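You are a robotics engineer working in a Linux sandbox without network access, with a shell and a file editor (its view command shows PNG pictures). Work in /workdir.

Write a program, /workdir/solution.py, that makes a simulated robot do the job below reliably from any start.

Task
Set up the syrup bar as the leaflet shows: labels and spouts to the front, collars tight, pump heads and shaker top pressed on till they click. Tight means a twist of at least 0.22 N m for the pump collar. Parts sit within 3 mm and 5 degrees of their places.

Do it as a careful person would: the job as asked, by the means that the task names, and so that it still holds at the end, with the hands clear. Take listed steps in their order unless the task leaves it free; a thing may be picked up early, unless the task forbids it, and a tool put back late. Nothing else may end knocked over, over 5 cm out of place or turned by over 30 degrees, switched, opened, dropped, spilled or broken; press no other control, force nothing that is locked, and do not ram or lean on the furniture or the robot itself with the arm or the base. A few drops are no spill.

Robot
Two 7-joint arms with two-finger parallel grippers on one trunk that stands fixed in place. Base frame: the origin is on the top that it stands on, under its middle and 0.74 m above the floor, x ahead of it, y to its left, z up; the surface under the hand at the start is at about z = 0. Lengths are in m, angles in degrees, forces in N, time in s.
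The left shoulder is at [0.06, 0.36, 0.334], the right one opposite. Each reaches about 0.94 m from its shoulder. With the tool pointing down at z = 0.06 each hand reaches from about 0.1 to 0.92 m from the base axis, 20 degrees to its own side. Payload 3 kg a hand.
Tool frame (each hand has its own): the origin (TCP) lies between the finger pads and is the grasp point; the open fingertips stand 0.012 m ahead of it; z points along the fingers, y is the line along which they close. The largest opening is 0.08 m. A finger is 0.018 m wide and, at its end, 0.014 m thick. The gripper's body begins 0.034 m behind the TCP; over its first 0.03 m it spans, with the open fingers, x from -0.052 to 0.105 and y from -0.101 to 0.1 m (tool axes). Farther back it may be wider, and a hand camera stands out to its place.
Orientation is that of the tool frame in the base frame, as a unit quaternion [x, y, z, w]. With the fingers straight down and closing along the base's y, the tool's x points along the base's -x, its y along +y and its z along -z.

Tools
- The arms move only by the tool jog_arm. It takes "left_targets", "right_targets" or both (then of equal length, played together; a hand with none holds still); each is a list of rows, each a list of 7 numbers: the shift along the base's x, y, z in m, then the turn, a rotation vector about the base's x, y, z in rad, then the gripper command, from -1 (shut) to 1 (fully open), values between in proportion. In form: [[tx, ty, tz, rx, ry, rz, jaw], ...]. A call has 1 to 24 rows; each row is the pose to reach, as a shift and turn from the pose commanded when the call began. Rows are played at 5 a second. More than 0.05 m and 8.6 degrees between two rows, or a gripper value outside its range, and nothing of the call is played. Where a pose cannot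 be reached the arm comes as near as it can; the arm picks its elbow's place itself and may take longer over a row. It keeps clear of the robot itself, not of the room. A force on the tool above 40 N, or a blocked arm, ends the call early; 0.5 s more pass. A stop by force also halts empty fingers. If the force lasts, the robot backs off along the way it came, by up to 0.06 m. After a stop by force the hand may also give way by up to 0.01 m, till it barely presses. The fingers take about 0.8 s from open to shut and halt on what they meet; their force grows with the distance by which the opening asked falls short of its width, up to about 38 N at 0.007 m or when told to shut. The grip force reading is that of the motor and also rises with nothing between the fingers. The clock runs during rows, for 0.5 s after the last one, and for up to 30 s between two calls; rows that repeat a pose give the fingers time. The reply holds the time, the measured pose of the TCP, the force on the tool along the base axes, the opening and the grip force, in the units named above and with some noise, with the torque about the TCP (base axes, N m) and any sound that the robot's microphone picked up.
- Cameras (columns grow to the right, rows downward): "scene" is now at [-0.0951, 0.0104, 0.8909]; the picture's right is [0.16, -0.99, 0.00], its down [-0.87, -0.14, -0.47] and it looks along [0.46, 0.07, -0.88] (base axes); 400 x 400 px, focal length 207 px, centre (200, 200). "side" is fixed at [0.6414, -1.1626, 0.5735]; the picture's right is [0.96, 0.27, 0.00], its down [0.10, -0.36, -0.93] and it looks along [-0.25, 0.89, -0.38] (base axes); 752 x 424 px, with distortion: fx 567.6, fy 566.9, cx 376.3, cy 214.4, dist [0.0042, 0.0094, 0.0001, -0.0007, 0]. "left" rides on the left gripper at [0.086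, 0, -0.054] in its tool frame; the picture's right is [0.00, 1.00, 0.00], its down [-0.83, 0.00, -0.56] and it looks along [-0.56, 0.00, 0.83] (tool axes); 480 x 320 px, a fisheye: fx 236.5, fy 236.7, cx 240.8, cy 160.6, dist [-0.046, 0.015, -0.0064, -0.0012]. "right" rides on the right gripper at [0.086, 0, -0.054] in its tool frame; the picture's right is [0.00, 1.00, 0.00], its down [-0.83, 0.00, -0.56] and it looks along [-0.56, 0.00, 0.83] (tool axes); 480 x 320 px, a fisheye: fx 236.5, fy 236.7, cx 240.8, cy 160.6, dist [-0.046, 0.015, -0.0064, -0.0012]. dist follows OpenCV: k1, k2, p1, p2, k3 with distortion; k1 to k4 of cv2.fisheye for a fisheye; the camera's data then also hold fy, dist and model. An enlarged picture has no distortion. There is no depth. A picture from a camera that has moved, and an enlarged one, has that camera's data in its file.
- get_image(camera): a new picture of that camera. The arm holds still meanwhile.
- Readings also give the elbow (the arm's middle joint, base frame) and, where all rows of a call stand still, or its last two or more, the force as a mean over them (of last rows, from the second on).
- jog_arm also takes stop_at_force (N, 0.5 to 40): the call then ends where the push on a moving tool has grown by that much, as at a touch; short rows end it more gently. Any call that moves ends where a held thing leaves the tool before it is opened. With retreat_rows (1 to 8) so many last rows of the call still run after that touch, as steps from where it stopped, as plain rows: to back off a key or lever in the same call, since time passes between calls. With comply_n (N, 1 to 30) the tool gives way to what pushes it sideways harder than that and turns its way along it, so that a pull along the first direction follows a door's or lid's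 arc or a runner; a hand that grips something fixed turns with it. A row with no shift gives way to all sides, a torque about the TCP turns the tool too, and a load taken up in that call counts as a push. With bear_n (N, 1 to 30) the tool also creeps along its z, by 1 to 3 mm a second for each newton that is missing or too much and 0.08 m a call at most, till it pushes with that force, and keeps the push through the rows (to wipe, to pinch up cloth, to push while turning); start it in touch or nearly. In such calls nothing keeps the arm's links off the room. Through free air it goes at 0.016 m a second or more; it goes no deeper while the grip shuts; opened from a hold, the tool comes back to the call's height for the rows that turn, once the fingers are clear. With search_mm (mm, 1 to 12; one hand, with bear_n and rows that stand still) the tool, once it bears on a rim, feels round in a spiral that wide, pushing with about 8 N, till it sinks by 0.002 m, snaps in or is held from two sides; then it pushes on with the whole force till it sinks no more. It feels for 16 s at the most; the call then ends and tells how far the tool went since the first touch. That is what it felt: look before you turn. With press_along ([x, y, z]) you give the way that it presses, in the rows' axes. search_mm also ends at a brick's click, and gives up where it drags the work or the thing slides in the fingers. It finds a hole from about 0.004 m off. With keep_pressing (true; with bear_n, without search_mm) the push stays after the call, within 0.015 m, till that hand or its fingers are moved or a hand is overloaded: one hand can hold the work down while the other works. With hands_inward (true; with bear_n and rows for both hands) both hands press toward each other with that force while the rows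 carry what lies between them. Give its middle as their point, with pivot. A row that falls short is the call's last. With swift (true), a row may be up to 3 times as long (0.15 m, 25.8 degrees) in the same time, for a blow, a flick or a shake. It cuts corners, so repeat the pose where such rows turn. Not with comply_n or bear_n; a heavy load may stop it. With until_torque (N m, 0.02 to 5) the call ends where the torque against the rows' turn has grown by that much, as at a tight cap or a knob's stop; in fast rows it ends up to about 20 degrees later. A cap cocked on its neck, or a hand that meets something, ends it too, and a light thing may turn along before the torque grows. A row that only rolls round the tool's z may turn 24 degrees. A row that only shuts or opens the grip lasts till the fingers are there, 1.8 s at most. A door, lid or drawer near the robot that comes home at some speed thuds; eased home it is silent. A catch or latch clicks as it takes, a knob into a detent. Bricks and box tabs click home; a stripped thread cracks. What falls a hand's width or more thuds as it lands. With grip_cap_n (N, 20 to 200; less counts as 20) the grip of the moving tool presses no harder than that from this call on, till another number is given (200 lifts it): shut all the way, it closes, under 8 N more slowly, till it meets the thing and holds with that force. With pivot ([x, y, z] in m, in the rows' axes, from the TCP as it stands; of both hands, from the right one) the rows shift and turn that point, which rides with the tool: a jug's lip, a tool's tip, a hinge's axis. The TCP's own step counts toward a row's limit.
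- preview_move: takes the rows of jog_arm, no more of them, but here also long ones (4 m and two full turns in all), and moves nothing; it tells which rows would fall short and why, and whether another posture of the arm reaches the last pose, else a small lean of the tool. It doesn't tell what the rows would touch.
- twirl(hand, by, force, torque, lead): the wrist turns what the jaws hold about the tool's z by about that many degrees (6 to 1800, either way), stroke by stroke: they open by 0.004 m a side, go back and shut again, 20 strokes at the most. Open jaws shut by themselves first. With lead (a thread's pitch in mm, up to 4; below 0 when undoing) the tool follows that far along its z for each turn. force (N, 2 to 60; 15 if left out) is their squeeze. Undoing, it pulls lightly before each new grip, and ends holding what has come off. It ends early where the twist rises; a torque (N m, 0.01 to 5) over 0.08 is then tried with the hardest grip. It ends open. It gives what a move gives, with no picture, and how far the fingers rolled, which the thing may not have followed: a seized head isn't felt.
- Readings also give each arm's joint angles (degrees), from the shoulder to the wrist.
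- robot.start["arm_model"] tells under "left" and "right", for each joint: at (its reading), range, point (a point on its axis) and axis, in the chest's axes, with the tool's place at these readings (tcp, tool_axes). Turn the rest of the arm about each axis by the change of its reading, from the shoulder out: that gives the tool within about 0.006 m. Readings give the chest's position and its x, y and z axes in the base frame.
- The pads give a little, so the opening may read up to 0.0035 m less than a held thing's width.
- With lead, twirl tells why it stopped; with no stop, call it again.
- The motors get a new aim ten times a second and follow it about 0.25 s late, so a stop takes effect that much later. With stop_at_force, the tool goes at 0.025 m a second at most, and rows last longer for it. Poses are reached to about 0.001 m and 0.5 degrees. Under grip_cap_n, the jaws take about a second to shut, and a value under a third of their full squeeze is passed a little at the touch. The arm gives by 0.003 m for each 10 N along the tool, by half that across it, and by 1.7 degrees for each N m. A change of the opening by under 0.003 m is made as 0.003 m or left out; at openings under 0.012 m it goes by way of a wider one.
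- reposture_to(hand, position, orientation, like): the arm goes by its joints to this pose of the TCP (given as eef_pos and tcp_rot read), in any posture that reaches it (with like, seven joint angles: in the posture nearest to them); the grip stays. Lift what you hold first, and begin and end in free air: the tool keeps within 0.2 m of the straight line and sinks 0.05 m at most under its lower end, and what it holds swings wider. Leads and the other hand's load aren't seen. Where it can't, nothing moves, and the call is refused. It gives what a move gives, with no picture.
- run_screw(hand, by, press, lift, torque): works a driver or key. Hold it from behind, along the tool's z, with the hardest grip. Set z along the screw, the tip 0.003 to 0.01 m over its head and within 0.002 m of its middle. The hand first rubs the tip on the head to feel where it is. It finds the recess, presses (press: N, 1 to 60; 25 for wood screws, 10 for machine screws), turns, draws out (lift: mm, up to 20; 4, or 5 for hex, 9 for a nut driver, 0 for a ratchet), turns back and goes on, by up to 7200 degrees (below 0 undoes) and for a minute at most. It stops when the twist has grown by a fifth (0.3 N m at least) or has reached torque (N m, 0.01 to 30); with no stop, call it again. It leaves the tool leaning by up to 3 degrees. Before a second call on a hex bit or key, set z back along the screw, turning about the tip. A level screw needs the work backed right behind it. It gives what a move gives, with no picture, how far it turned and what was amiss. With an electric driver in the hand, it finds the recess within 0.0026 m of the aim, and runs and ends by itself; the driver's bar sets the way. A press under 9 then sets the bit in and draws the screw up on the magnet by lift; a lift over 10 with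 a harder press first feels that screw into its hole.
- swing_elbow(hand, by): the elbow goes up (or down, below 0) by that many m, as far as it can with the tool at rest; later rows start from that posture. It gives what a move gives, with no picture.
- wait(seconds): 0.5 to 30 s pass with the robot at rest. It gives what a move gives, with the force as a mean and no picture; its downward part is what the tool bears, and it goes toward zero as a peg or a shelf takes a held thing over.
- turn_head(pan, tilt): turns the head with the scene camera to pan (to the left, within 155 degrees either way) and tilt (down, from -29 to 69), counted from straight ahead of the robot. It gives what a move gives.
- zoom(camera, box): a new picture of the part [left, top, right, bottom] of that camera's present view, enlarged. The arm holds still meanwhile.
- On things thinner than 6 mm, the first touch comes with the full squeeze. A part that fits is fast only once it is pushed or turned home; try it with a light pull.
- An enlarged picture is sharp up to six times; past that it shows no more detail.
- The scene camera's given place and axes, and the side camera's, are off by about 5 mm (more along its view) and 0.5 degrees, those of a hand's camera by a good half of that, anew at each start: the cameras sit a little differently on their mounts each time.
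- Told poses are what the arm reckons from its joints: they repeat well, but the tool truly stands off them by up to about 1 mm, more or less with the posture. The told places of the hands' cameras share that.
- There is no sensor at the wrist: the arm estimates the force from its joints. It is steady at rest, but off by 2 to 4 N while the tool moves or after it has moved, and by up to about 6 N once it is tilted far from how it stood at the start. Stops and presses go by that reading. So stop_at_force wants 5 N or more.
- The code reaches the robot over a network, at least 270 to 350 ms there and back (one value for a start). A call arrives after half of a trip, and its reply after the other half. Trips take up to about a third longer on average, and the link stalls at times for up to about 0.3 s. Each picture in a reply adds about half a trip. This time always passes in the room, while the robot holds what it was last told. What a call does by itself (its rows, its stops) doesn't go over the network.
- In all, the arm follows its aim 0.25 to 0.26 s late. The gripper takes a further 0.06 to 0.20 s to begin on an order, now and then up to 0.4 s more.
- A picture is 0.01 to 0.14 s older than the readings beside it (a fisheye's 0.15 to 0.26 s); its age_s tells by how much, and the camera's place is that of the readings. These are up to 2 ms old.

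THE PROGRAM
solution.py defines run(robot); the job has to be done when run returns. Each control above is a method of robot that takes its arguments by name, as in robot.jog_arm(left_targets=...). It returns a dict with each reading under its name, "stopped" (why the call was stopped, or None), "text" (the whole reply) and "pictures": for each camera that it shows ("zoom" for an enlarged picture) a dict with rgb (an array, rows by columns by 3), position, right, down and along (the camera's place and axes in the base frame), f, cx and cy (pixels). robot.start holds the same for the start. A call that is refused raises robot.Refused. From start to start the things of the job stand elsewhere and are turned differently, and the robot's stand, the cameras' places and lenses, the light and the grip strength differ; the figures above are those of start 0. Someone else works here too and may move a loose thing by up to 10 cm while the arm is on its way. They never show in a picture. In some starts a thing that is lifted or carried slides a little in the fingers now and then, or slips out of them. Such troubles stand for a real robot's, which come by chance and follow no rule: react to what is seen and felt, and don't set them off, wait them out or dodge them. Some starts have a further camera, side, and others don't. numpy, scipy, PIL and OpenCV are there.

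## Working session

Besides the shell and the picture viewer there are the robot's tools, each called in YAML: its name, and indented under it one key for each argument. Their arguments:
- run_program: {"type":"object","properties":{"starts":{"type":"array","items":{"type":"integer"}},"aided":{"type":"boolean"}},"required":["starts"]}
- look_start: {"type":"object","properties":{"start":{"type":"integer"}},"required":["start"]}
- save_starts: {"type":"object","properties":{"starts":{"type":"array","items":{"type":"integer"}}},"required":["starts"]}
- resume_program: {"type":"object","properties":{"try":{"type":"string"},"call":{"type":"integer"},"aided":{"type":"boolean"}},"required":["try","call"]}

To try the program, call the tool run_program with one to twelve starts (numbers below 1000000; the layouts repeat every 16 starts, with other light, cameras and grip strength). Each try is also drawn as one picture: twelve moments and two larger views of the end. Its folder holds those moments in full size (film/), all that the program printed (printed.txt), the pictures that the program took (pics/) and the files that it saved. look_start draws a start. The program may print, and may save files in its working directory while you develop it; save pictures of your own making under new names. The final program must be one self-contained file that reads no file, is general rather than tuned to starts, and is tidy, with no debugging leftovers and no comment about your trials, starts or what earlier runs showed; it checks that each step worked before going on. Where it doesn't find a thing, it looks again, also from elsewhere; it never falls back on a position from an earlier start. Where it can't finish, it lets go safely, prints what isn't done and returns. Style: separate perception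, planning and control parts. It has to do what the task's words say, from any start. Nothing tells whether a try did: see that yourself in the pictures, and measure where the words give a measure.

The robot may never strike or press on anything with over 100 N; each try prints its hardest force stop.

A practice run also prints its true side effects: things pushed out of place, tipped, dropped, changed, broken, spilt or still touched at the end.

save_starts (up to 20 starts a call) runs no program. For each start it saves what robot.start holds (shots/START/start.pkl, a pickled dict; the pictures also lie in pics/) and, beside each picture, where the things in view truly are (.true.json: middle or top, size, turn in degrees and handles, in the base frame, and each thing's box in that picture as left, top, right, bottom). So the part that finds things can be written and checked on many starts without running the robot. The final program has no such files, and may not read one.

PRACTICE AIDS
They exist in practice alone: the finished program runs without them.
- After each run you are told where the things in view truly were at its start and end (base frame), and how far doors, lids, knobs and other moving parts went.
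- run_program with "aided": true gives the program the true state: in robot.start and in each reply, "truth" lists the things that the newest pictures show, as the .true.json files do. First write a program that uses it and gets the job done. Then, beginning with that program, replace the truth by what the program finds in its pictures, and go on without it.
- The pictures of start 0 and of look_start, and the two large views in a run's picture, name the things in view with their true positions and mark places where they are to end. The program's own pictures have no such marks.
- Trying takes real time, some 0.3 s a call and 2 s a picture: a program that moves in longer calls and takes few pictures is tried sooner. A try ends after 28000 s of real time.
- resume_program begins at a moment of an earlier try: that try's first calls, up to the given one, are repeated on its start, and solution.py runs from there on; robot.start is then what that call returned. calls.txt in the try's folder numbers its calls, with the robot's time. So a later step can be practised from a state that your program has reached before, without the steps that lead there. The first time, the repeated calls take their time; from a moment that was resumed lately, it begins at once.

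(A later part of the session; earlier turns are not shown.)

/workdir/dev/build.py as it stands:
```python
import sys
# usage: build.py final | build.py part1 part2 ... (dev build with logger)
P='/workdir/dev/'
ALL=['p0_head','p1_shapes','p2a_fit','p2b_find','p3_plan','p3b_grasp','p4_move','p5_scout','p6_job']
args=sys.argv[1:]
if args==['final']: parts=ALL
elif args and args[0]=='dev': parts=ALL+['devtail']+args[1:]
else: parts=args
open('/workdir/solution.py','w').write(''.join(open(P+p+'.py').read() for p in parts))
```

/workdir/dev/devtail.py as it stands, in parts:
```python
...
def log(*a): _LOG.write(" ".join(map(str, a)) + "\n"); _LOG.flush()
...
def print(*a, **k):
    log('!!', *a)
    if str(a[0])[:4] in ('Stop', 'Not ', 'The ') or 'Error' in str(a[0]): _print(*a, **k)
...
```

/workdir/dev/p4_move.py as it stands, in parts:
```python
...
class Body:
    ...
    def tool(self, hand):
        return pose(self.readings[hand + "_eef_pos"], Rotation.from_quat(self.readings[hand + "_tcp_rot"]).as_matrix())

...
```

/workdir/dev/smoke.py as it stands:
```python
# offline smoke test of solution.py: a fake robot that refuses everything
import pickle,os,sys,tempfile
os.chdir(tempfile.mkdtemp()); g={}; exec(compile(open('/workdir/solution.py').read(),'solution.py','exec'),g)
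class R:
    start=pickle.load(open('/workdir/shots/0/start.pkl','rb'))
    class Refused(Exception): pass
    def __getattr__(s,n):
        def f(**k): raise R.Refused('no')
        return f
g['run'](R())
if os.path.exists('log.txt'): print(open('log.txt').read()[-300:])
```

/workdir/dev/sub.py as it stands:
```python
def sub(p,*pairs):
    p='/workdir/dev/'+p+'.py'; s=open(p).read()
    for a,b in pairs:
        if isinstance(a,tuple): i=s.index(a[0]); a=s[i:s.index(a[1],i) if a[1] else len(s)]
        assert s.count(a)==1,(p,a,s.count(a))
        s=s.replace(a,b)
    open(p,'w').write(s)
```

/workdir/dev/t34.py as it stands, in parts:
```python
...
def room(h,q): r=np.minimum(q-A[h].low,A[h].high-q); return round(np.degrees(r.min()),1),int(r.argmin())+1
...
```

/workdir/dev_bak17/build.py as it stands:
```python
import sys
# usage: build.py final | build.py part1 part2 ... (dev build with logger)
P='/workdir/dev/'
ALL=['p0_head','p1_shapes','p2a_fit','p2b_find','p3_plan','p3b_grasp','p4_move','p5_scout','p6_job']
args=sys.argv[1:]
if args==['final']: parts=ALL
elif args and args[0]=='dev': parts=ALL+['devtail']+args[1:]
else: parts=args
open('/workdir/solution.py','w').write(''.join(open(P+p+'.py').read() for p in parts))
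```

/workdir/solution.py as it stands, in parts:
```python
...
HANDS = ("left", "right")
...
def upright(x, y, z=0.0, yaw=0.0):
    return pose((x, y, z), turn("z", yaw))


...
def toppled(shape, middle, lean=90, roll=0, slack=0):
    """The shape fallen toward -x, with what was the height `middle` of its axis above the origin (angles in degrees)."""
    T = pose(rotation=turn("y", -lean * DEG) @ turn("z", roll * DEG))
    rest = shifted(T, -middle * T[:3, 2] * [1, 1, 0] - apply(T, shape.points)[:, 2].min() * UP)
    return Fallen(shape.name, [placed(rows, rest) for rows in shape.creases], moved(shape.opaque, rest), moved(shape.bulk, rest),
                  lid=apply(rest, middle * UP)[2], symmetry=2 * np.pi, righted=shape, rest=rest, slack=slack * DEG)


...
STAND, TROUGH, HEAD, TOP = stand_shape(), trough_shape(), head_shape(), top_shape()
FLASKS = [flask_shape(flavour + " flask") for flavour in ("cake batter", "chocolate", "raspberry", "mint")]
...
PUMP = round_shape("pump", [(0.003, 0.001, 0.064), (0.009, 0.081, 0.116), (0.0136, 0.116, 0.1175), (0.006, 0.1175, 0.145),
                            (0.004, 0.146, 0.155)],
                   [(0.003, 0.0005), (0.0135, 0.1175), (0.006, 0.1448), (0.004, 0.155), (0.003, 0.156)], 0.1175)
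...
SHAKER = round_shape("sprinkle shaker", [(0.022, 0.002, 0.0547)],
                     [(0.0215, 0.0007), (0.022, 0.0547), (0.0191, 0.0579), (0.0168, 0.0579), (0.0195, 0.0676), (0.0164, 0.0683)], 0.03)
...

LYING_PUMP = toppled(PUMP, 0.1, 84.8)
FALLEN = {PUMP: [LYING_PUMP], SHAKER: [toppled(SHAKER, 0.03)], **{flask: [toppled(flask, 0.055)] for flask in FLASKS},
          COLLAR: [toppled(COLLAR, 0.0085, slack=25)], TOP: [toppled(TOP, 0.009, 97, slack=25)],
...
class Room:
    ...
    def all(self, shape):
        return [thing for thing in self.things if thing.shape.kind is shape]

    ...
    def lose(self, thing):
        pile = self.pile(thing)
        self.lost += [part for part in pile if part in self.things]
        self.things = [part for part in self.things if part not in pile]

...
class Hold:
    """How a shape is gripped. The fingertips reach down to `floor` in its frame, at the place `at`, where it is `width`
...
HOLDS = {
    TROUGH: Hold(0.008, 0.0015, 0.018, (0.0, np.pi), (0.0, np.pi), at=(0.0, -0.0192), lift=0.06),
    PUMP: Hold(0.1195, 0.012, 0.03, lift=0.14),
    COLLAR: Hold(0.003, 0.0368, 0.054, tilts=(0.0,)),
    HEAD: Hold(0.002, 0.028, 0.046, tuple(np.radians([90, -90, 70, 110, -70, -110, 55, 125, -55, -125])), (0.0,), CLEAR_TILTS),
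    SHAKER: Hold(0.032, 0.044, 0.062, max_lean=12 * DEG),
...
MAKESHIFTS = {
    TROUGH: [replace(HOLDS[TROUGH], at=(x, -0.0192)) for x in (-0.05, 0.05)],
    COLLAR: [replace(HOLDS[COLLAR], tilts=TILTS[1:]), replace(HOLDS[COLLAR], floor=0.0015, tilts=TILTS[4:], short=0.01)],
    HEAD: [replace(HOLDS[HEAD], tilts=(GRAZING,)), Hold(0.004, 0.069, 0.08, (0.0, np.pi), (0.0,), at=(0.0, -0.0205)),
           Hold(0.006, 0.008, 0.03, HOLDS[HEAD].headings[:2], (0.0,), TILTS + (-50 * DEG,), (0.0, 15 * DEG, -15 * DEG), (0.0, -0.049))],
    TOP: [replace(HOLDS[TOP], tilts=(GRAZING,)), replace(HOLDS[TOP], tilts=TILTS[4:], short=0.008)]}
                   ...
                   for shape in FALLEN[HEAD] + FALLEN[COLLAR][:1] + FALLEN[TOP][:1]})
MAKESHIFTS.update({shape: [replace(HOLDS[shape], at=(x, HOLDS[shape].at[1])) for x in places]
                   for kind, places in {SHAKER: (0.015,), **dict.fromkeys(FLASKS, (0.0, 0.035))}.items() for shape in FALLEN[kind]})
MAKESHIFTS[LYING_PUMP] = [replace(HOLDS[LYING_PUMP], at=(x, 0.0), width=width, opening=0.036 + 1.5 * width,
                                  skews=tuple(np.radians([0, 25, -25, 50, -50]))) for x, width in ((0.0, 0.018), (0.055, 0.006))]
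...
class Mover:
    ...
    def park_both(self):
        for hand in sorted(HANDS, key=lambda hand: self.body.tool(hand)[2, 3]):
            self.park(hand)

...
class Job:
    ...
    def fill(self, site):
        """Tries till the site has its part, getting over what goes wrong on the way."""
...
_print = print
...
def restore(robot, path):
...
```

```bash
cd /workdir; export OMP_NUM_THREADS=1 OPENBLAS_NUM_THREADS=1
python3 - <<'E'
exec(open('/workdir/dev/sub.py').read())
sub('p3b_grasp',('''MAKESHIFTS.update({shape: [replace(HOLDS[shape], at=(x, HOLDS[shape].at[1])) for x in places]
                   for kind, places in {SHAKER: (0.015,), **dict.fromkeys(FLASKS, (0.0, 0.035))}.items() for shape in FALLEN[kind]})
''','''MAKESHIFTS.update({shape: [replace(HOLDS[shape], at=(x, 0.0)) for x in (0.0, 0.035)] for flask in FLASKS for shape in FALLEN[flask]})
MAKESHIFTS[LYING_SHAKER] = [replace(HOLDS[LYING_SHAKER], at=(0.015, 0.0)),
                            Hold(0.02, 0.068, 0.08, HOLDS[HEAD].headings[:2], (0.0,), at=(-0.004, 0.0))]
'''))
sub('p1_shapes',('''LYING_PUMP = toppled(PUMP, 0.1, 84.8)
FALLEN = {PUMP: [LYING_PUMP], SHAKER: [toppled(SHAKER, 0.03)], ''','''LYING_PUMP, LYING_SHAKER = toppled(PUMP, 0.1, 84.8), toppled(SHAKER, 0.03)
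FALLEN = {PUMP: [LYING_PUMP], SHAKER: [LYING_SHAKER], '''))
E
cat > dev/x18.py <<'E'


def experiment(robot):
    job = restore(robot, '/workdir/runs/051_start270/cp_558.pkl'); robot.n = 590
    job.body.readings = robot.wait(seconds=0.5)
    for h in HANDS: job.body.aims[h] = job.body.tool(h)
    job.body.jaws['right'] = 0.0
    th = job.room.all(SHAKER)[0]; th.pose, th.fell = upright(*job.body.tool('right')[:2, 3]), True; job.room.lose(th)
    for site in job.sites[-2:]: job.fill(site)
    job.mover.park_both(); _print([s.name for s in job.sites if not s.done])
E
python3 dev/build.py dev x18; python3 -c "
import ast;ast.parse(open('solution.py').read())"; python3 dev/smoke.py 2>&1 | tail -3 | cut -c1-200
for d in runs/04[0-9]_start* runs/05[01]_start*; do if grep -q "Stopped\|Not done" $d/printed.txt 2>/dev/null; then echo $d $(grep -c DROPPED $d/log.txt 2>/dev/null) $(grep "Stopped" $d/printed.txt | cut -c1-100); fi; done; sed -n 1,200p dev/p4_move.py
```

```text
REAL 0 cpu 1 MB 100

runs/042_start209 0 Stopped: the shaker top could not be fitted.
runs/044_start224 0
runs/047_start400 Stopped: the shaker top could not be fitted.
runs/047_start407 Stopped: the drip trough could not be fitted.
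runs/050_start262 0 Stopped: the mint flask could not be fitted.
runs/051_start270 0 Stopped: the sprinkle shaker could not be fitted.


# ======================================================================================================
# Control, part 1: moves and pictures
# ======================================================================================================

GIVE = 0.0006


class Refusal(Trouble):
    """The robot would not make a move, and stands as it stood."""


class Body:
    """The arms and grippers, with their latest readings, the poses and openings last asked of them, and what was heard."""

    def __init__(self, robot):
        self.robot, self.readings = robot, robot.start
        self.arms = {hand: Arm(hand, robot.start["arm_model"][hand]) for hand in HANDS}
        self.jaws = {hand: 0.08 for hand in HANDS}
        self.aims = {hand: self.tool(hand) for hand in HANDS}
        self.sounds = []

    def call(self, name, **arguments):
        try:
            reply = getattr(self.robot, name)(**arguments)
        except self.robot.Refused as refusal:
            raise Refusal(f"{name} was refused: {refusal}") from None
        if "left_eef_pos" in reply:
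            self.readings = reply
        self.sounds += [line for line in reply["text"].splitlines() if line.startswith("heard")]
        return reply

    def tool(self, hand):
        return pose(self.readings[hand + "_eef_pos"], Rotation.from_quat(self.readings[hand + "_tcp_rot"]).as_matrix())

    def posture(self, hand):
        return self.arms[hand].from_readings(self.readings[hand + "_joint angles"])

    def is_at(self, hand, posture):
        return (np.abs(self.posture(hand) - posture).max() < 15 * DEG
                and np.abs(self.tool(hand) - self.arms[hand].tool(posture)).max() < 0.02)

    def width(self, hand):
        return self.readings[hand + "_width"]

    def jog(self, hand, steps, **options):
        """Plays rows of shifts and turns, with the jaws as they were last told."""
        rows = [[*map(float, step), self.jaws[hand] / 0.04 - 1] for step in steps]
        reply = self.call("jog_arm", **{hand + "_targets": rows}, **options)
        aim, last = self.aims[hand], np.array(rows[-1])
        aim = pose(aim[:3, 3] + last[:3], Rotation.from_rotvec(last[3:6]).as_matrix() @ aim[:3, :3])
        strayed = reply["stopped"] or "bear_n" in options or np.linalg.norm(aim[:3, 3] - self.tool(hand)[:3, 3]) > 0.003
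        self.aims[hand] = self.tool(hand) if strayed else aim
        return reply

    def move(self, hand, T, stride=0.02, **options):
        """Goes straight to T in rows no longer than `stride`. Returns whether it got there unhindered."""
        aim = self.aims[hand]
        change = np.r_[T[:3, 3] - aim[:3, 3], rotation_between(aim, T)]
        count = min(24, int(max(np.linalg.norm(change[:3]) / stride, np.linalg.norm(change[3:]) / (7.7 * DEG))) + 1)
        reply = self.jog(hand, np.arange(1, count + 1)[:, None] / count * change, **options)
        return not reply["stopped"] and np.linalg.norm(T[:3, 3] - self.tool(hand)[:3, 3]) < 0.008

    def glide(self, hand, T, stride=0.02, **options):
        """Goes straight to T through what ought to be free air."""
        if not self.move(hand, T, stride, **options):
            raise Trouble(f"the hand did not get through: {self.readings['stopped'] or 'it fell short'}")

    def settle(self, hand, T, tolerance=0.0004, angle=0.5 * DEG):
        """Corrects what is left between the tool and T. The joints stick a little, so it goes by halves."""
        for _ in range(5):
            here = self.tool(hand)
            error = np.r_[T[:3, 3] - here[:3, 3], rotation_between(here, T)]
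            if np.linalg.norm(error[:3] * [1, 1, 0.4]) < tolerance and np.linalg.norm(error[3:]) < angle:
                return
            self.jog(hand, [0.6 * error])

    def push_down(self, hand, travel, force):
        """Goes down slowly by `travel` and by what the arm then gives, or till it presses with the force."""
        self.move(hand, raised(self.aims[hand], -travel - 0.003 - GIVE * force), 0.002, stop_at_force=force)

    def feel_for_hole(self, hand, force=12):
        self.jog(hand, np.zeros((3, 6)), bear_n=force, search_mm=4, press_along=[0, 0, -1])

    def twirl(self, hand, **arguments):
        reply = self.call("twirl", hand=hand, **arguments)
        self.aims[hand], self.jaws[hand] = self.tool(hand), self.width(hand)
        return reply

    def heard(self, *sounds):
        return any(sound in line for line in self.sounds for sound in sounds)

    def grip(self, hand, opening):
        self.jaws[hand] = opening
        self.jog(hand, np.zeros((1, 6)))

    def reposture(self, hand, q):
        """Moves the joints straight to the posture. Returns whether the robot made that move."""
        arm, T = self.arms[hand], self.arms[hand].tool(q)
        for _ in range(3):
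            with suppress(Refusal):
                reply = self.call("reposture_to", hand=hand, position=T[:3, 3].tolist(), like=arm.to_readings(q).tolist(),
                                  orientation=Rotation.from_matrix(T[:3, :3]).as_quat().tolist())
                self.aims[hand] = self.tool(hand) if reply["stopped"] else T
                if reply["stopped"]:
                    raise Trouble(f"the arm stopped on its way: {reply['stopped']}")
                return True
        return False

    def hand_shadow(self, hand):
        """Solids that stand for a hand's palm and fingers in the view of its own camera."""
        solids, inner = [box(span(0, 0.02), span(0, 0.1), (-0.1, -0.034))], self.width(hand) / 2
        for side in (-1, 1):
            solids += [box(span(0, 0.0095), sorted((side * inner, side * (inner + 0.016))), (-0.009, 0.012)),
                       box(span(0, 0.0115), sorted((side * (inner + 0.002), side * (inner + 0.027))), (-0.04, -0.009))]
        return moved(solids, self.tool(hand))

    def shadow(self, camera):
        """Solids that stand for the parts of the robot that may be in a camera's view."""
        arms = [solid for hand in HANDS for solid in arm_shadow(self.arms[hand], self.posture(hand), 5 if hand == camera else 8)]
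        return HEAD_POST[:2] + arms + (self.hand_shadow(camera) if camera in HANDS else [])


class Cameras:
    """Takes pictures, with what is known of the cameras' mounts and of what stands in their view."""

    def __init__(self, body, room):
        self.body, self.room = body, room
        self.mounts = {camera: np.eye(4) for camera in (*HANDS, "scene")}
        self.lenses = {camera: Picture(body.readings["pictures"][camera], camera) for camera in self.mounts}

    def picture(self, data, camera, without=()):
        return Picture(data, camera, self.mounts[camera], self.body.shadow(camera) + self.room.blockers(without))

    def zoom(self, camera, low, high):
        return self.body.call("zoom", camera=camera, box=[int(v) for v in (*low, *high)])["pictures"]["zoom"]

    def overview(self, without=()):
        """The whole table in one picture, put together from enlarged tiles of the scene camera's view."""
        lens = self.lenses["scene"]
        side, middle = int(min(0.47 * lens.focal[0], lens.size[0] / 4)), lens.size // 2
        tiles = [[self.zoom("scene", middle + side * np.array([i, j]), middle + side * np.array([i + 1, j + 1]))
                  for i in range(-2, 2)] for j in (-1, 0)]
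        rgb = np.vstack([np.hstack([tile["rgb"] for tile in row]) for row in tiles])
        return self.picture({**tiles[0][0], "rgb": rgb}, "scene", without)

    def closeup(self, hand, points, margin, without=()):
        """An enlarged picture from a hand's camera that shows the points and a margin round them."""
        lens = self.lenses[hand]
        lens.pose = self.body.tool(hand) @ CAMERA_ON_TOOL @ self.mounts[hand]
        uv = lens.project(points)
        pixels = margin * lens.focal[0] / np.linalg.norm(points - lens.eye, axis=1, keepdims=True)
        low, high = (np.clip(corner, (70, 5), lens.size - (70, 5)) for corner in ((uv - pixels).min(0), (uv + pixels).max(0)))
        spare = np.maximum(60 - (high - low), 0) / 2
        return self.picture(self.zoom(hand, np.maximum(low - spare, 0), np.minimum(high + spare, lens.size)), hand, without)
```

resume_program:
  try: "051_start270"
  call: 590
  aided: true

```text
start 270: the program ran to its end; ended at 1878 s after 162 calls; force stops 0; side effects: none; picture: runs/052_start270/film.png
truly, at the start (base frame, m): syrup stand middle [0.378, -0.076, 0.022], turned -90.0 degrees; drip trough middle [0.251, -0.058, 0.01], turned -88.0 degrees; cake batter syrup flask middle [0.495, -0.035, 0.068], turned 30.0 degrees; pump middle [0.443, -0.345, 0.084], turned -96.0 degrees; chocolate syrup flask middle [0.492, 0.285, 0.068], turned 163.0 degrees; pump middle [0.437, -0.397, 0.084], turned -96.0 degrees; raspberry syrup flask middle [0.432, 0.184, 0.068], turned 113.0 degrees; pump middle [0.431, -0.449, 0.084], turned -96.0 degrees; mint syrup flask middle [0.165, 0.008, 0.068], turned -1.0 degrees; pump middle [0.426, -0.5, 0.084], turned -96.0 degrees; sprinkle shaker middle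 [0.332, 0.301, 0.034], turned -86.0 degrees; pump collar middle [0.275, -0.254, 0.009], turned -105.0 degrees; pump head middle [0.334, -0.321, 0.011], turned 1.0 degrees; pump collar middle [0.272, -0.408, 0.009], turned -68.0 degrees; pump head middle [0.204, -0.398, 0.011], turned -7.0 degrees; pump collar middle [0.234, -0.495, 0.009], turned -83.0 degrees
truly, at the end (base frame, m): syrup stand middle [0.378, -0.075, 0.022], turned -90.0 degrees; drip trough middle [0.346, -0.037, 0.026], turned -90.0 degrees; cake batter syrup flask middle [0.405, 0.077, 0.084], turned -89.0 degrees; pump middle [0.404, 0.077, 0.113], turned -88.0 degrees; chocolate syrup flask middle [0.405, 0.001, 0.084], turned -90.0 degrees; pump middle [0.405, 0.001, 0.113], turned -64.0 degrees; raspberry syrup flask middle [0.404, -0.075, 0.084], turned -92.0 degrees; pump middle [0.404, -0.076, 0.113], turned -60.0 degrees; mint syrup flask middle [0.404, -0.151, 0.084], turned -90.0 degrees; pump middle [0.404, -0.151, 0.113], turned -60.0 degrees; sprinkle shaker middle [0.403, -0.228, 0.05], turned -77.0 degrees; pump collar middle [0.405, 0.077, 0.147], turned -27.0 degrees; pump head middle [0.385, 0.0, 0.191], turned -88.0 degrees; pump collar middle [0.404, -0.075, 0.147], turned -136.0 degrees; pump head middle [0.383, -0.15, 0.191], turned -90.0 degrees; pump collar middle [0.404, -0.151, 0.147], turned 27.0 degrees
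[]
```

```bash
cd /workdir; grep -v "zoom {" runs/052_start270/log.txt | grep -E "^==|^!!|TRUTH|found|in hand|done|heard|j=-1.00 n=1" | sed -E "s/ T \[[^]]*\]//; s/ q \[[^]]*\]//" | cut -c1-190 | head -90
```

```text
   #591 TRUTH new place syrup stand [0.378, -0.075, 0.022] -90.0 0
   #591 TRUTH new place sprinkle shaker [0.469, 0.115, 0.022] -159.0 90
== sprinkle shaker
   #593 found sprinkle shaker#0 [468. 117.   0.] ERR [ 0.7 -1.5 -0. ] yaw -90.7 tilt 0.0/90
#608 jog_arm  l d=[0. 0. 0.] j=-1.00 n=1 t 1580.7 p [0.4697, 0.1153, 0.0344] F [-1.1, -0.6, -0.8] w 0.0677 36.8  
   #609 TRUTH new place sprinkle shaker [0.469, 0.116, 0.061] -159.0 90
   #610 TRUTH new place sprinkle shaker [0.564, 0.21, 0.222] -160.0 90
   #611 TRUTH new place sprinkle shaker [0.353, -0.049, 0.313] 127.0 90
   #612 TRUTH new place sprinkle shaker [0.191, -0.081, 0.183] 120.0 90
   #613 TRUTH new place sprinkle shaker [0.197, -0.005, 0.061] 120.0 90
   #614 in hand 0.49 244 [-0.3 -0.6  0.3] [-0.2 -0.   0.1] ERR [ 0.2 -0.2  0.5] yaw -90.1 tilt 0.2/90 | before ERR [-0.1 -0.8  0.8] yaw -90.0 tilt 0.1/90
#615 jog_arm  l d=[-0.4 -0.6  0.2] j=-1.00 n=1 t 1593.4 p [0.196, -0.007, 0.0749] F [0.0, -1.5, -1.9] w 0.0677 36.7  
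   #616 TRUTH new place sprinkle shaker [0.196, -0.007, 0.034] 120.0 90
   #617 TRUTH new place sprinkle shaker [0.196, -0.006, 0.022] 120.0 90
#635 jog_arm  r d=[0. 0. 0.] j=-1.00 n=1 t 1654.8 p [0.1891, -0.0108, 0.022] F [0.6, 0.1, 0.1] w 0.0428 37.0  
   #637 TRUTH new place sprinkle shaker [0.198, 0.073, 0.122] 149.0 90
   #638 TRUTH new place sprinkle shaker [0.198, 0.073, 0.062] 149.0 90
   #639 in hand 0.56 311 [-0.3  0.4  0.5] [ 0.   0.  -0.3] ERR [-0.   0.1  0.1] yaw -88.9 tilt 0.3/90 | before ERR [ 0.2 -0.2  0.6] yaw -89.3 tilt 0.2/90
#640 jog_arm  r d=[ 0.2 -0.3  0.6] j=-1.00 n=1 t 1661.5 p [0.1944, 0.0649, 0.0628] F [3.3, -1.2, 0.8] w 0.0428 37.3  
   #641 TRUTH new place sprinkle shaker [0.198, 0.072, 0.035] 149.0 90
   #642 TRUTH new place sprinkle shaker [0.198, 0.072, 0.022] 149.0 90
#656 jog_arm  r d=[0. 0. 0.] j=-1.00 n=1 t 1693.9 p [0.1943, 0.065, 0.0223] F [1.2, -1.3, 0.5] w 0.0432 37.3  
   #658 TRUTH new place sprinkle shaker [0.199, 0.072, 0.192] 149.0 90
   #661 in hand 0.6 247 [-1.3 -0.   0.8] [ 0.  -0.1  0.6] ERR [-0.1 -1.  -0.2] yaw -9.9 tilt 89.7/0 | before ERR [-0.1 -0.8  1.3] yaw -9.1 tilt 89.8/0
#662 jog_arm  r d=[0.  0.2 1.5] r0.6 j=-1.00 n=1 t 1704.8 p [0.2201, -0.0029, 0.0823] F [2.1, 0.7, -0.3] w 0.0432 36.4  
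   #663 TRUTH new place sprinkle shaker [0.219, -0.003, 0.046] 100.0 0
   #664 TRUTH new place sprinkle shaker [0.219, -0.003, 0.034] 100.0 0
#681 jog_arm  r d=[0. 0. 0.] j=-1.00 n=1 t 1744.5 p [0.2203, -0.0052, 0.0458] F [1.4, 0.1, -0.3] w 0.0435 37.3  
!! sprinkle shaker: the sprinkle shaker slipped in the fingers
#683 jog_arm  r d=[0. 0. 0.] j=-1.00 n=1 t 1746.6 p [0.2201, -0.0056, 0.0862] F [1.0, -0.4, -0.6] w 0.0 27.7  stopped in row 1 (right hand): the held thing left the tool; the commanded pose 
   #686 found sprinkle shaker#0 [216.  -8.   0.] ERR [ -7.9  -3.9 -12. ] yaw -104.6 tilt 0.0/0
#699 jog_arm  r d=[0. 0. 0.] j=-1.00 n=1 t 1784.1 p [0.2215, -0.0056, 0.0459] F [2.4, -0.2, 0.4] w 0.0432 36.9  
   #707 in hand 0.54 300 [ 1.6  0.7 -0.2] [ 0.  -0.  -0.2] ERR [-0.2 -0.5 -0.1] yaw -0.0 tilt 0.1/0 | before ERR [1.1 0.6 0.1] yaw -0.0 tilt 0.1/0
#708 jog_arm  r d=[ 2.6 -0.7  0.2] j=-1.00 n=1 t 1799.6 p [0.4039, -0.2275, 0.1126] F [0.9, -1.8, -1.1] w 0.0432 37.2  
#710 jog_arm  r d=[-0.4 -0.1  0.1] j=-1.00 n=1 t 1802.7 p [0.4046, -0.2275, 0.0849] F [0.6, -2.3, -1.2] w 0.0432 37.1  
#711 jog_arm  r d=[-0.3 -0.1  0.1] j=-1.00 n=1 t 1803.8 p [0.4035, -0.2272, 0.0854] F [0.9, -1.5, -1.6] w 0.0432 36.6  
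#712 jog_arm  r d=[ 0.4 -0.3 -0.2] j=-1.00 n=1 t 1804.8 p [0.4045, -0.2284, 0.0852] F [0.3, -1.4, -1.8] w 0.0432 37.0  
#713 jog_arm  r d=[-0.2  0.4 -0.1] j=-1.00 n=1 t 1805.9 p [0.4045, -0.2284, 0.0852] F [0.4, -1.5, -1.8] w 0.0432 36.9  
#714 jog_arm  r d=[-0.2  0.4 -0.1] j=-1.00 n=1 t 1806.9 p [0.4035, -0.2273, 0.085] F [0.2, -1.5, -2.5] w 0.0432 37.7  
#715 jog_arm {'stop_at_force': 7} r d=[  0.    0.  -30.2] j=-1.00 n=16 t 1810.7 p [0.4043, -0.2274, 0.062] F [-0.7, -0.8, -0.1] w 0.0432 36.9  stopped in row 14 (right hand): the force on th
   done sprinkle shaker [('sprinkle sh', [0.403, -0.228, 0.05], -76.0, 0)]
== shaker top
#729 jog_arm  l d=[0. 0. 0.] j=-1.00 n=1 t 1839.9 p [0.198, -0.254, 0.0161] F [0.7, -0.6, 0.3] w 0.0452 37.1  
   #734 in hand 0.66 169 [-0.4 -0.5  0.7] [-0.1  0.1  0.5]  | before 
#735 jog_arm  l d=[0.6 0.5 0.6] j=-1.00 n=1 t 1850.9 p [0.4036, -0.2285, 0.14] F [0.5, -1.4, -1.3] w 0.0452 36.8  
#737 jog_arm  l d=[-0.4 -0.1 -0.1] j=-1.00 n=1 t 1854.3 p [0.4029, -0.2284, 0.1037] F [0.4, -0.4, -0.6] w 0.0452 36.8  
#738 jog_arm  l d=[ 0.3 -0.2 -0.2] j=-1.00 n=1 t 1855.3 p [0.4034, -0.2293, 0.1028] F [0.3, -0.2, -0.5] w 0.0452 36.4  
#739 jog_arm  l d=[0.  0.4 0.4] j=-1.00 n=1 t 1856.4 p [0.4034, -0.2294, 0.1042] F [1.2, 0.3, -0.6] w 0.0452 36.3  
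#740 jog_arm  l d=[ 0.   0.4 -0.5] j=-1.00 n=1 t 1857.4 p [0.4033, -0.2281, 0.1026] F [1.4, -0.3, -0.7] w 0.0452 37.3  
#741 jog_arm  l d=[ 0.1 -0.4  0.5] j=-1.00 n=1 t 1858.4 p [0.4035, -0.2284, 0.1038] F [1.2, -0.8, -0.8] w 0.0452 36.9  
#742 jog_arm {'stop_at_force': 7} l d=[  0.    0.  -20.6] j=-1.00 n=11 t 1861.4 p [0.4038, -0.2296, 0.0921] F [1.0, 0.1, 0.8] w 0.0452 37.1  stopped in row 10 (left hand): the force on the t
#743 jog_arm {'stop_at_force': 22} l d=[  0.    0.  -17.9] j=-1.00 n=9 t 1863.8 p [0.404, -0.2294, 0.0906] F [0.4, 0.6, 0.0] w 0.0452 36.4  heard: snap | stopped in row 8 (left hand): the fo
   done shaker top [('sprinkle sh', [0.403, -0.228, 0.05], -77.0, 0)]
```

```bash
cd /workdir; export OMP_NUM_THREADS=1 OPENBLAS_NUM_THREADS=1; cat > dev/t61.py <<'E'
import glob,re,collections
n=0; rows=[]
for d in sorted(glob.glob('runs/0[345][0-9]_start*')):
    try: L=open(d+'/log.txt').read().split('\n')
    except: continue
    if any('DROPPED' in l for l in L) or sum(l.startswith('== ') for l in L)<5: continue
    n+=1; site=''
    ok='set up' in open(d+'/printed.txt').read()
    for i,l in enumerate(L):
        if l.startswith('== '): site=l[3:]
        if l.startswith('#') and ('left the tool' in l or 'thud' in l):
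            rows.append((d[5:],site,l.split()[1],'thud' in l,ok))
print(n,len(rows))
c=collections.Counter((r[1].split(' of ')[0] if 'of the' in r[1] else 'flask' if 'flask' in r[1] else r[1],r[2],r[3]) for r in rows)
for k in sorted(c): print(k,c[k])
print([r for r in rows if not r[4]])
E
python3 dev/t61.py; cat dev/p5_scout.py | sed -n '/def find/,$p' | head -170
```

```text
117 48
('drip trough', 'jog_arm', False) 7
('flask', 'jog_arm', False) 10
('flask', 'reposture_to', False) 1
('head', 'jog_arm', False) 2
('head', 'reposture_to', False) 6
('head', 'reposture_to', True) 2
('pump', 'jog_arm', False) 2
('pump collar -45 90 0.13', 'jog_arm', True) 6
('pump head -45 90 0.13', 'jog_arm', True) 2
('pump head 0 0 0.13', 'jog_arm', True) 2
('shaker top', 'reposture_to', True) 2
('sprinkle shaker', 'jog_arm', False) 5
('sprinkle shaker', 'reposture_to', True) 1
[('030_start112', 'pump collar -45 90 0.13', 'jog_arm', True, False), ('030_start114', 'pump collar -45 90 0.13', 'jog_arm', True, False), ('030_start114', 'pump head 0 0 0.13', 'jog_arm', True, False), ('030_start117', 'pump collar -45 90 0.13', 'jog_arm', True, False), ('030_start117', 'pump head -45 90 0.13', 'jog_arm', True, False), ('030_start117', 'pump head 0 0 0.13', 'jog_arm', True, False), ('030_start120', 'pump collar -45 90 0.13', 'jog_arm', True, False), ('030_start121', 'pump collar -45 90 0.13', 'jog_arm', True, False), ('030_start127', 'pump collar -45 90 0.13', 'jog_arm', True, False), ('030_start127', 'pump head -45 90 0.13', 'jog_arm', True, False), ('032_start101', 'head of the chocolate flask', 'reposture_to', False, False), ('032_start101', 'head of the chocolate flask', 'reposture_to', False, False), ('042_start209', 'shaker top', 'reposture_to', True, False), ('043_start213', 'drip trough', 'jog_arm',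 False, False), ('050_start262', 'mint flask', 'jog_arm', False, False), ('051_start270', 'head of the mint flask', 'jog_arm', False, False), ('051_start270', 'sprinkle shaker', 'jog_arm', False, False), ('051_start270', 'sprinkle shaker', 'reposture_to', True, False)]
    def find_furniture(self, picture):
        self.room.area = table_edges(picture, table_colour(picture, np.array([[0.1, 0.5], [-0.45, 0.4]])))
        self.room.things.append(Thing(LEAFLET, spot_leaflet(picture, self.room.area).pose))

    def find_stand(self):
        for pan, tilt in ((0, 62), (15, 56), (-15, 56)):
            self.body.call("turn_head", pan=pan, tilt=tilt)
            picture, self.room.things = self.cameras.overview(), []
            self.find_furniture(picture)
            fit = spot_stand(picture, self.room.area, self.room.bulk())
            if fit:
                return self.room.add(STAND, upright(*fit.pose[:2, 3], 0, yaw_of(fit.pose)))
        raise Trouble("the stand is not to be seen")

    def calibrate_hand(self, hand, stand):
        """Learns a hand camera's mount from two opposite views of the stand, between which only the wrist turns."""
        above, axis = stand.pose[:3, 3] + 0.2 * UP, yaw_of(stand.pose)
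        paths = [[tool_pose(above, first + way * angle) for angle in (0, np.pi / 2, np.pi)]
                 for first in axis + np.radians([0, 180, 20, 160, 200, 340]) for way in (1, -1)]
        path = self.mover.go(self.planner.reaches(hand, paths)).path
        pictures, fits = [], []
        for turns in ([], path[1:]):
            for T in turns:
                self.body.glide(hand, T)
            pictures.append(self.cameras.closeup(hand, apply(self.body.tool(hand), [[-0.06, 0, 0.18]]), 0.125, [stand]))
            guesses = [stand.pose] if fits or hand != HANDS[0] else [stand.pose, stand.pose @ upright(0, 0, 0, np.pi)]
            fits.append(max((locate(STAND, T, pictures[-1], 0.024, 1.5 * DEG, UNCALIBRATED) for T in guesses), key=lambda fit: fit.support))
            stand.pose = upright(*fits[-1].pose[:2, 3], 0, yaw_of(fits[-1].pose))
        stand.pose, self.cameras.mounts[hand] = calibrate(STAND, pictures, [fit.pose for fit in fits])
        self.stand_seen_by[hand] = stand.pose

    def lacking(self, shape):
        return INVENTORY[shape.kind] - len(self.room.all(shape.kind))

    def misses(self, shape, T):
        """How often a close look has failed to show such a thing at this place."""
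        return sum(shape.kind is other.kind and apart(T, place) < 0.01 for other, place in self.vacant)

    def missing(self, thing):
        self.vacant.append((thing.shape, thing.pose))
        return Missing(thing)

    def is_ruled_out(self, shape, T, picture):
        """A sighting from afar, or of a fallen part, does not count where a close look has shown that no such thing is there."""
        return self.misses(shape, T) > (0 if picture.camera == "scene" else 1 if isinstance(shape, Fallen) else np.inf)

    def sightings(self, kind, picture, area):
        """The best (score, shape, pose) for the lacking things of a kind, which may lie any way up if one of them fell."""
        fell, count = any(thing.fell and thing.shape.kind is kind for thing in self.room.lost), self.lacking(kind)
        shapes = [shape for shape in [kind] + FALLEN.get(kind, []) * fell if shape in PAINTS]
        found = [(score, shape, T) for shape in shapes for score, T in spot(shape, picture, area, count, self.room.bulk())[:count + 1]]
        return sorted(found, key=lambda sighting: -sighting[0])

    def take_stock(self, picture, area):
        """Adds the things that are still lacking and that the picture shows in and about the area."""
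        around = np.clip(area + [-0.06, 0.06], *self.room.area.T[..., None])
        for kind in filter(self.lacking, INVENTORY):
            for score, shape, T in self.sightings(kind, picture, around):
                if not self.room.has_room_for(shape, T) or self.is_ruled_out(shape, T, picture):
                    continue
                if score > (SURE if shape is kind or picture.camera == "scene" else LIKELY) and self.lacking(kind):
                    self.room.add(shape, upright(*T[:2, 3], 0, yaw_of(T))).signs = label_signs(T, picture) if shape in FLASKS else {}
                    picture.blockers += moved(shape.opaque, T)
                    continue
                if score > DOUBTFUL and (picture.camera == "scene" or apart(T, upright(*area.mean(1))) > 0.07):
                    self.doubts.append((score, shape, T))
                if score > LIKELY and picture.camera != "scene":
                    self.faint.append((score, shape, T))
        inside = ((self.ground[:, :2] > area[:, 0]) & (self.ground[:, :2] < area[:, 1])).all(1)
        in_view = picture.shows(picture.project(self.ground), 20) & ~hidden(self.ground, picture.eye, picture.blockers, -0.012)
        self.unseen &= ~(inside & in_view)

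    def trust_faint(self):
        """Where a whole search has shown a thing nowhere for sure, takes its best sighting from close by."""
        for _, shape, T in sorted(self.faint, key=lambda sighting: -sighting[0]):
            if self.lacking(shape) and self.room.has_room_for(shape, T) and not self.misses(shape, T):
                self.room.add(shape, upright(*T[:2, 3], 0, yaw_of(T)))
        self.faint = []

    def lookout(self):
        """The next point worth a close look: a doubtful sighting, else the middle of the largest patch not yet seen."""
        self.doubts = sorted((doubt for doubt in self.doubts if self.lacking(doubt[1])), key=lambda doubt: doubt[0])
        if self.doubts:
            return self.doubts.pop()[2][:3, 3] + 0.02 * UP
        left = self.room.area[1, 1]
        bases = [cylinder(0.085, (0, 0.3), *arm.base[:2, 3]) for arm in self.body.arms.values()] + HEAD_POST[:1]
        bare = (np.abs(self.ground[:, 1] - left + 0.65) < 0.6) & (distances(self.room.bulk() + bases, self.ground).min(1) > 0.015)
        points = self.ground[self.unseen & bare]
        if not len(points):
            return None
        worth = np.exp(-(np.linalg.norm(points[:, :2] - (0.25, left - 0.65), axis=1) / 0.45) ** 2)
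        return points[((np.linalg.norm(points[:, None] - points, axis=-1) < 0.09) @ worth).argmax()]

    def search(self, shapes, looks=18):
        """Looks about with the hand cameras till none of these shapes is lacking, or nothing is left to look at."""
        for _ in range(looks):
            point = self.lookout() if any(map(self.lacking, shapes)) else None
            if point is None:
                return
            self.unseen &= np.linalg.norm(self.ground - point, axis=1) > 0.035
            with suppress(NoWay):
                self.look_round(self.mover.go(self.planner.views(point, SPINS, 0.3)).hand, point)

    def find(self, shape):
        """Looks for a lacking thing: first round the place where it was lost, then all over the table."""
        room, self.faint = self.room, []
        solids = shape.bulk + [solid for thing in room.lost for solid in moved(thing.shape.bulk, thing.pose)]
        room.unknown_height = max(solid.frame[2, 3] + solid.half[2] for solid in solids) + 0.01
        for thing in room.lost:
            self.doubts.append((1.0, thing.shape, thing.pose))
            self.unseen |= np.linalg.norm(self.ground[:, :2] - thing.pose[:2, 3], axis=1) < 0.13
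        try:
            self.search([shape], 2)
            for _ in range(2):
                if self.lacking(shape):
                    self.mover.park_both()
                    self.take_stock(self.cameras.overview(), room.area)
                    self.search([shape], 10)
                    self.trust_faint()
                    self.unseen |= bool(self.lacking(shape))
        finally:
            room.unknown_height = 0.0
        if self.lacking(shape):
            for thing in room.lost:
                thing.fell = len(room.pile(thing.bottom)) == 1
            raise Trouble(f"a {shape.name} is not to be found")

    def look_round(self, hand, point, reach=0.12):
        area = np.column_stack([point[:2] - reach, np.minimum(point[:2] + reach, self.room.area[:, 1])])
        self.take_stock(self.cameras.closeup(hand, point[None], reach + 0.02), area)

    def looks_of(self, thing):
        """The shape that a thing shows: a pump's collar counts as a part of it."""
        return COLLARED_PUMP if thing.shape is PUMP and len(self.room.pile(thing)) > 1 else thing.shape

    def expected_pose(self, thing, hand):
        """Where a hand's camera should see the thing. The arms may disagree by as much as a wall of the stand is thick."""
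        own = self.stand_seen_by.get(hand, thing.pose) if thing.shape is STAND else thing.pose
        return own if apart(own, thing.pose) < 0.005 else thing.pose

    def measure(self, thing, picture, radius, swing):
        """Updates the thing's pose from the picture. One that was found again where it seemed missing may show less clearly.
        A glimpse of the stand corrects its pose by a little at most, and only a full view is remembered."""
        shape, expected = self.looks_of(thing), self.expected_pose(thing, picture.camera)
        fit = relocate(shape, expected, picture, radius, swing)
        least = LEAST_SUPPORT.get(shape, 0.4) * (1 if thing.fell else max(0.6, 0.8 ** self.misses(shape, thing.pose)))
        if fit.support < least or len(fit.sure) < 40:
            raise self.missing(thing)
        measured = upright(*fit.pose[:2, 3], thing.pose[2, 3], yaw_of(fit.pose))
        if shape is STAND and fit.sure.sum() > FULL_VIEW:
            self.stand_seen_by[picture.camera] = measured
        elif shape is STAND and fit.sure.sum() < GLIMPSE and apart(measured, expected) > 0.0015:
            measured = expected
        self.room.move(thing, measured)
        if shape in FLASKS:
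            for quarter, sign in label_signs(measured, picture).items():
                thing.signs[quarter] = max(sign, thing.signs.get(quarter, 0))

    def inspect(self, hand, thing, radius=0.012, swing=6 * DEG):
        """Measures a thing in a close-up of its own."""
        poses = turned_poses([thing.pose]) if thing.shape is HEAD else [thing.pose]
        points = np.vstack([apply(T, thing.shape.points) for T in poses])
        self.measure(thing, self.cameras.closeup(hand, points, radius + 0.004, [thing]), radius, swing)

    def check_ends(self, trough):
        """Looks with the head's camera whether the trough has been moved along its length: a hand at its wall sees neither end."""
        fit = locate(TROUGH, trough.pose, self.cameras.overview([trough]), 0.004)
        ends = fit.sure[np.abs(fit.across @ trough.pose[:3, 0]) > 0.7]
        if len(ends) > 15 and ends.mean() < 0.36 and not self.misses(TROUGH, trough.pose):
            raise self.missing(trough)
```

```bash
cd /workdir; cat runs/047_start400/printed.txt | cut -c1-150 | head -8; echo; cat runs/047_start407/printed.txt | cut -c1-150| head -6; W=170 dev/ctx 042_start209 'thud' 4 22
```

```text
collar of the raspberry flask: the pump collar is not where it was
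collar of the mint flask: the pump collar is not where it was
shaker top: the shaker top is not where it was
shaker top: the hand did not get through
shaker top: the shaker top is not where it was
shaker top: the shaker top has fallen and can't be stood up
shaker top: the shaker top has fallen and can't be stood up
shaker top: the shaker top has fallen and can't be stood up

drip trough: the drip trough does not go in
drip trough: the drip trough does not go in
drip trough: there is no way to get there
drip trough: there is no way to get there
drip trough: there is no way to get there
drip trough: there is no way to get there
#574 jog l d=[-0.3 0.4 -0. ] j=0.60 n=1 p [0.1672 -0.2634 0.0167] F [1.8 -2.5 -0.2] w 0.0641 0.0 
#575 jog l d=[-0.2 -0.4 0. ] j=0.60 n=1 p [0.167 -0.2638 0.0167] F [1.7 -2.4 -0.1] w 0.0641 0.1 
#576 jog l d=[0. 0. 0.] j=-1.00 n=1 p [0.1669 -0.2638 0.0166] F [1.7 -2.6 -0.2] w 0.045 36.3 
#577 jog l d=[ 0. 0. 40.] j=-1.00 n=3 p [0.1668 -0.2636 0.0568] F [1.4 -2.8 -1.3] w 0.045 35.8 
#578 rep l p [0.2206 0.0021 0.2517] F [-0.3 -0.6 0.4] w 0.0349 0.1 dq 2 heard: thud | stopped: the held thing left the tool; the commanded pose is now the measured one
!! shaker top: the arm stopped on its way: stopped: the held thing left the tool; the commanded pose is now the measured one
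#579 rep l p [0.1668 -0.264 0.0569] F [2.1 -2.4 0.7] w 0.0 28.3 dq 0 
!! shaker top: the shaker top slipped in the fingers
#580 jog l d=[ 0. -0. 0.] j=-1.00 n=1 p [0.1668 -0.2639 0.057] F [2.2 -2.3 0.6] w 0.0 28.3 
#581 rep l p [0.1669 -0.2637 0.1167] F [1.1 -2.8 -0.8] w 0.0 28.1 dq 0 
#582 rep l p [0.2084 -0.1919 0.2138] F [0.8 -2.0 -0.1] w 0.0 28.2 dq 2 
 #583 found shaker top#0 [ 43. -266. 0.] 
#584 rep r p [0.3581 -0.151 0.8424] F [-0.6 0.9 0.1] w 0.0619 0.0 dq 0 
#585 rep l p [0.2126 -0.1842 0.1815] F [2.8 -0.5 0.4] w 0.0 28.1 dq 1 
#586 rep l p [0.0801 -0.1868 0.1586] F [2.1 -0.9 0.8] w 0.0 27.9 dq 1 
#587 rep l p [0.0532 -0.1977 0.138] F [2.5 -0.1 1.3] w 0.0 27.6 dq 1 
 #588 measure shaker top#0 0.26 126 moved [ 0.1 -0.1 0. ] -0.3 
!! shaker top: the shaker top is not where it was
#589 rep r p [0.4237 -0.3608 0.8421] F [0.2 1.4 0.1] w 0.0619 0.1 dq 1 
#590 rep l p [0.1301 -0.1779 0.1304] F [1.9 -1.0 1.5] w 0.0 27.9 dq 1 
#591 rep l p [0.1412 -0.1289 0.204] F [1.0 -1.0 -0.8] w 0.0 27.7 dq 5 
 #592 found shaker top#1 [ 68. -276. 0.] 
!! shaker top: there is no way to get there
!! shaker top: there is no way to get there
```

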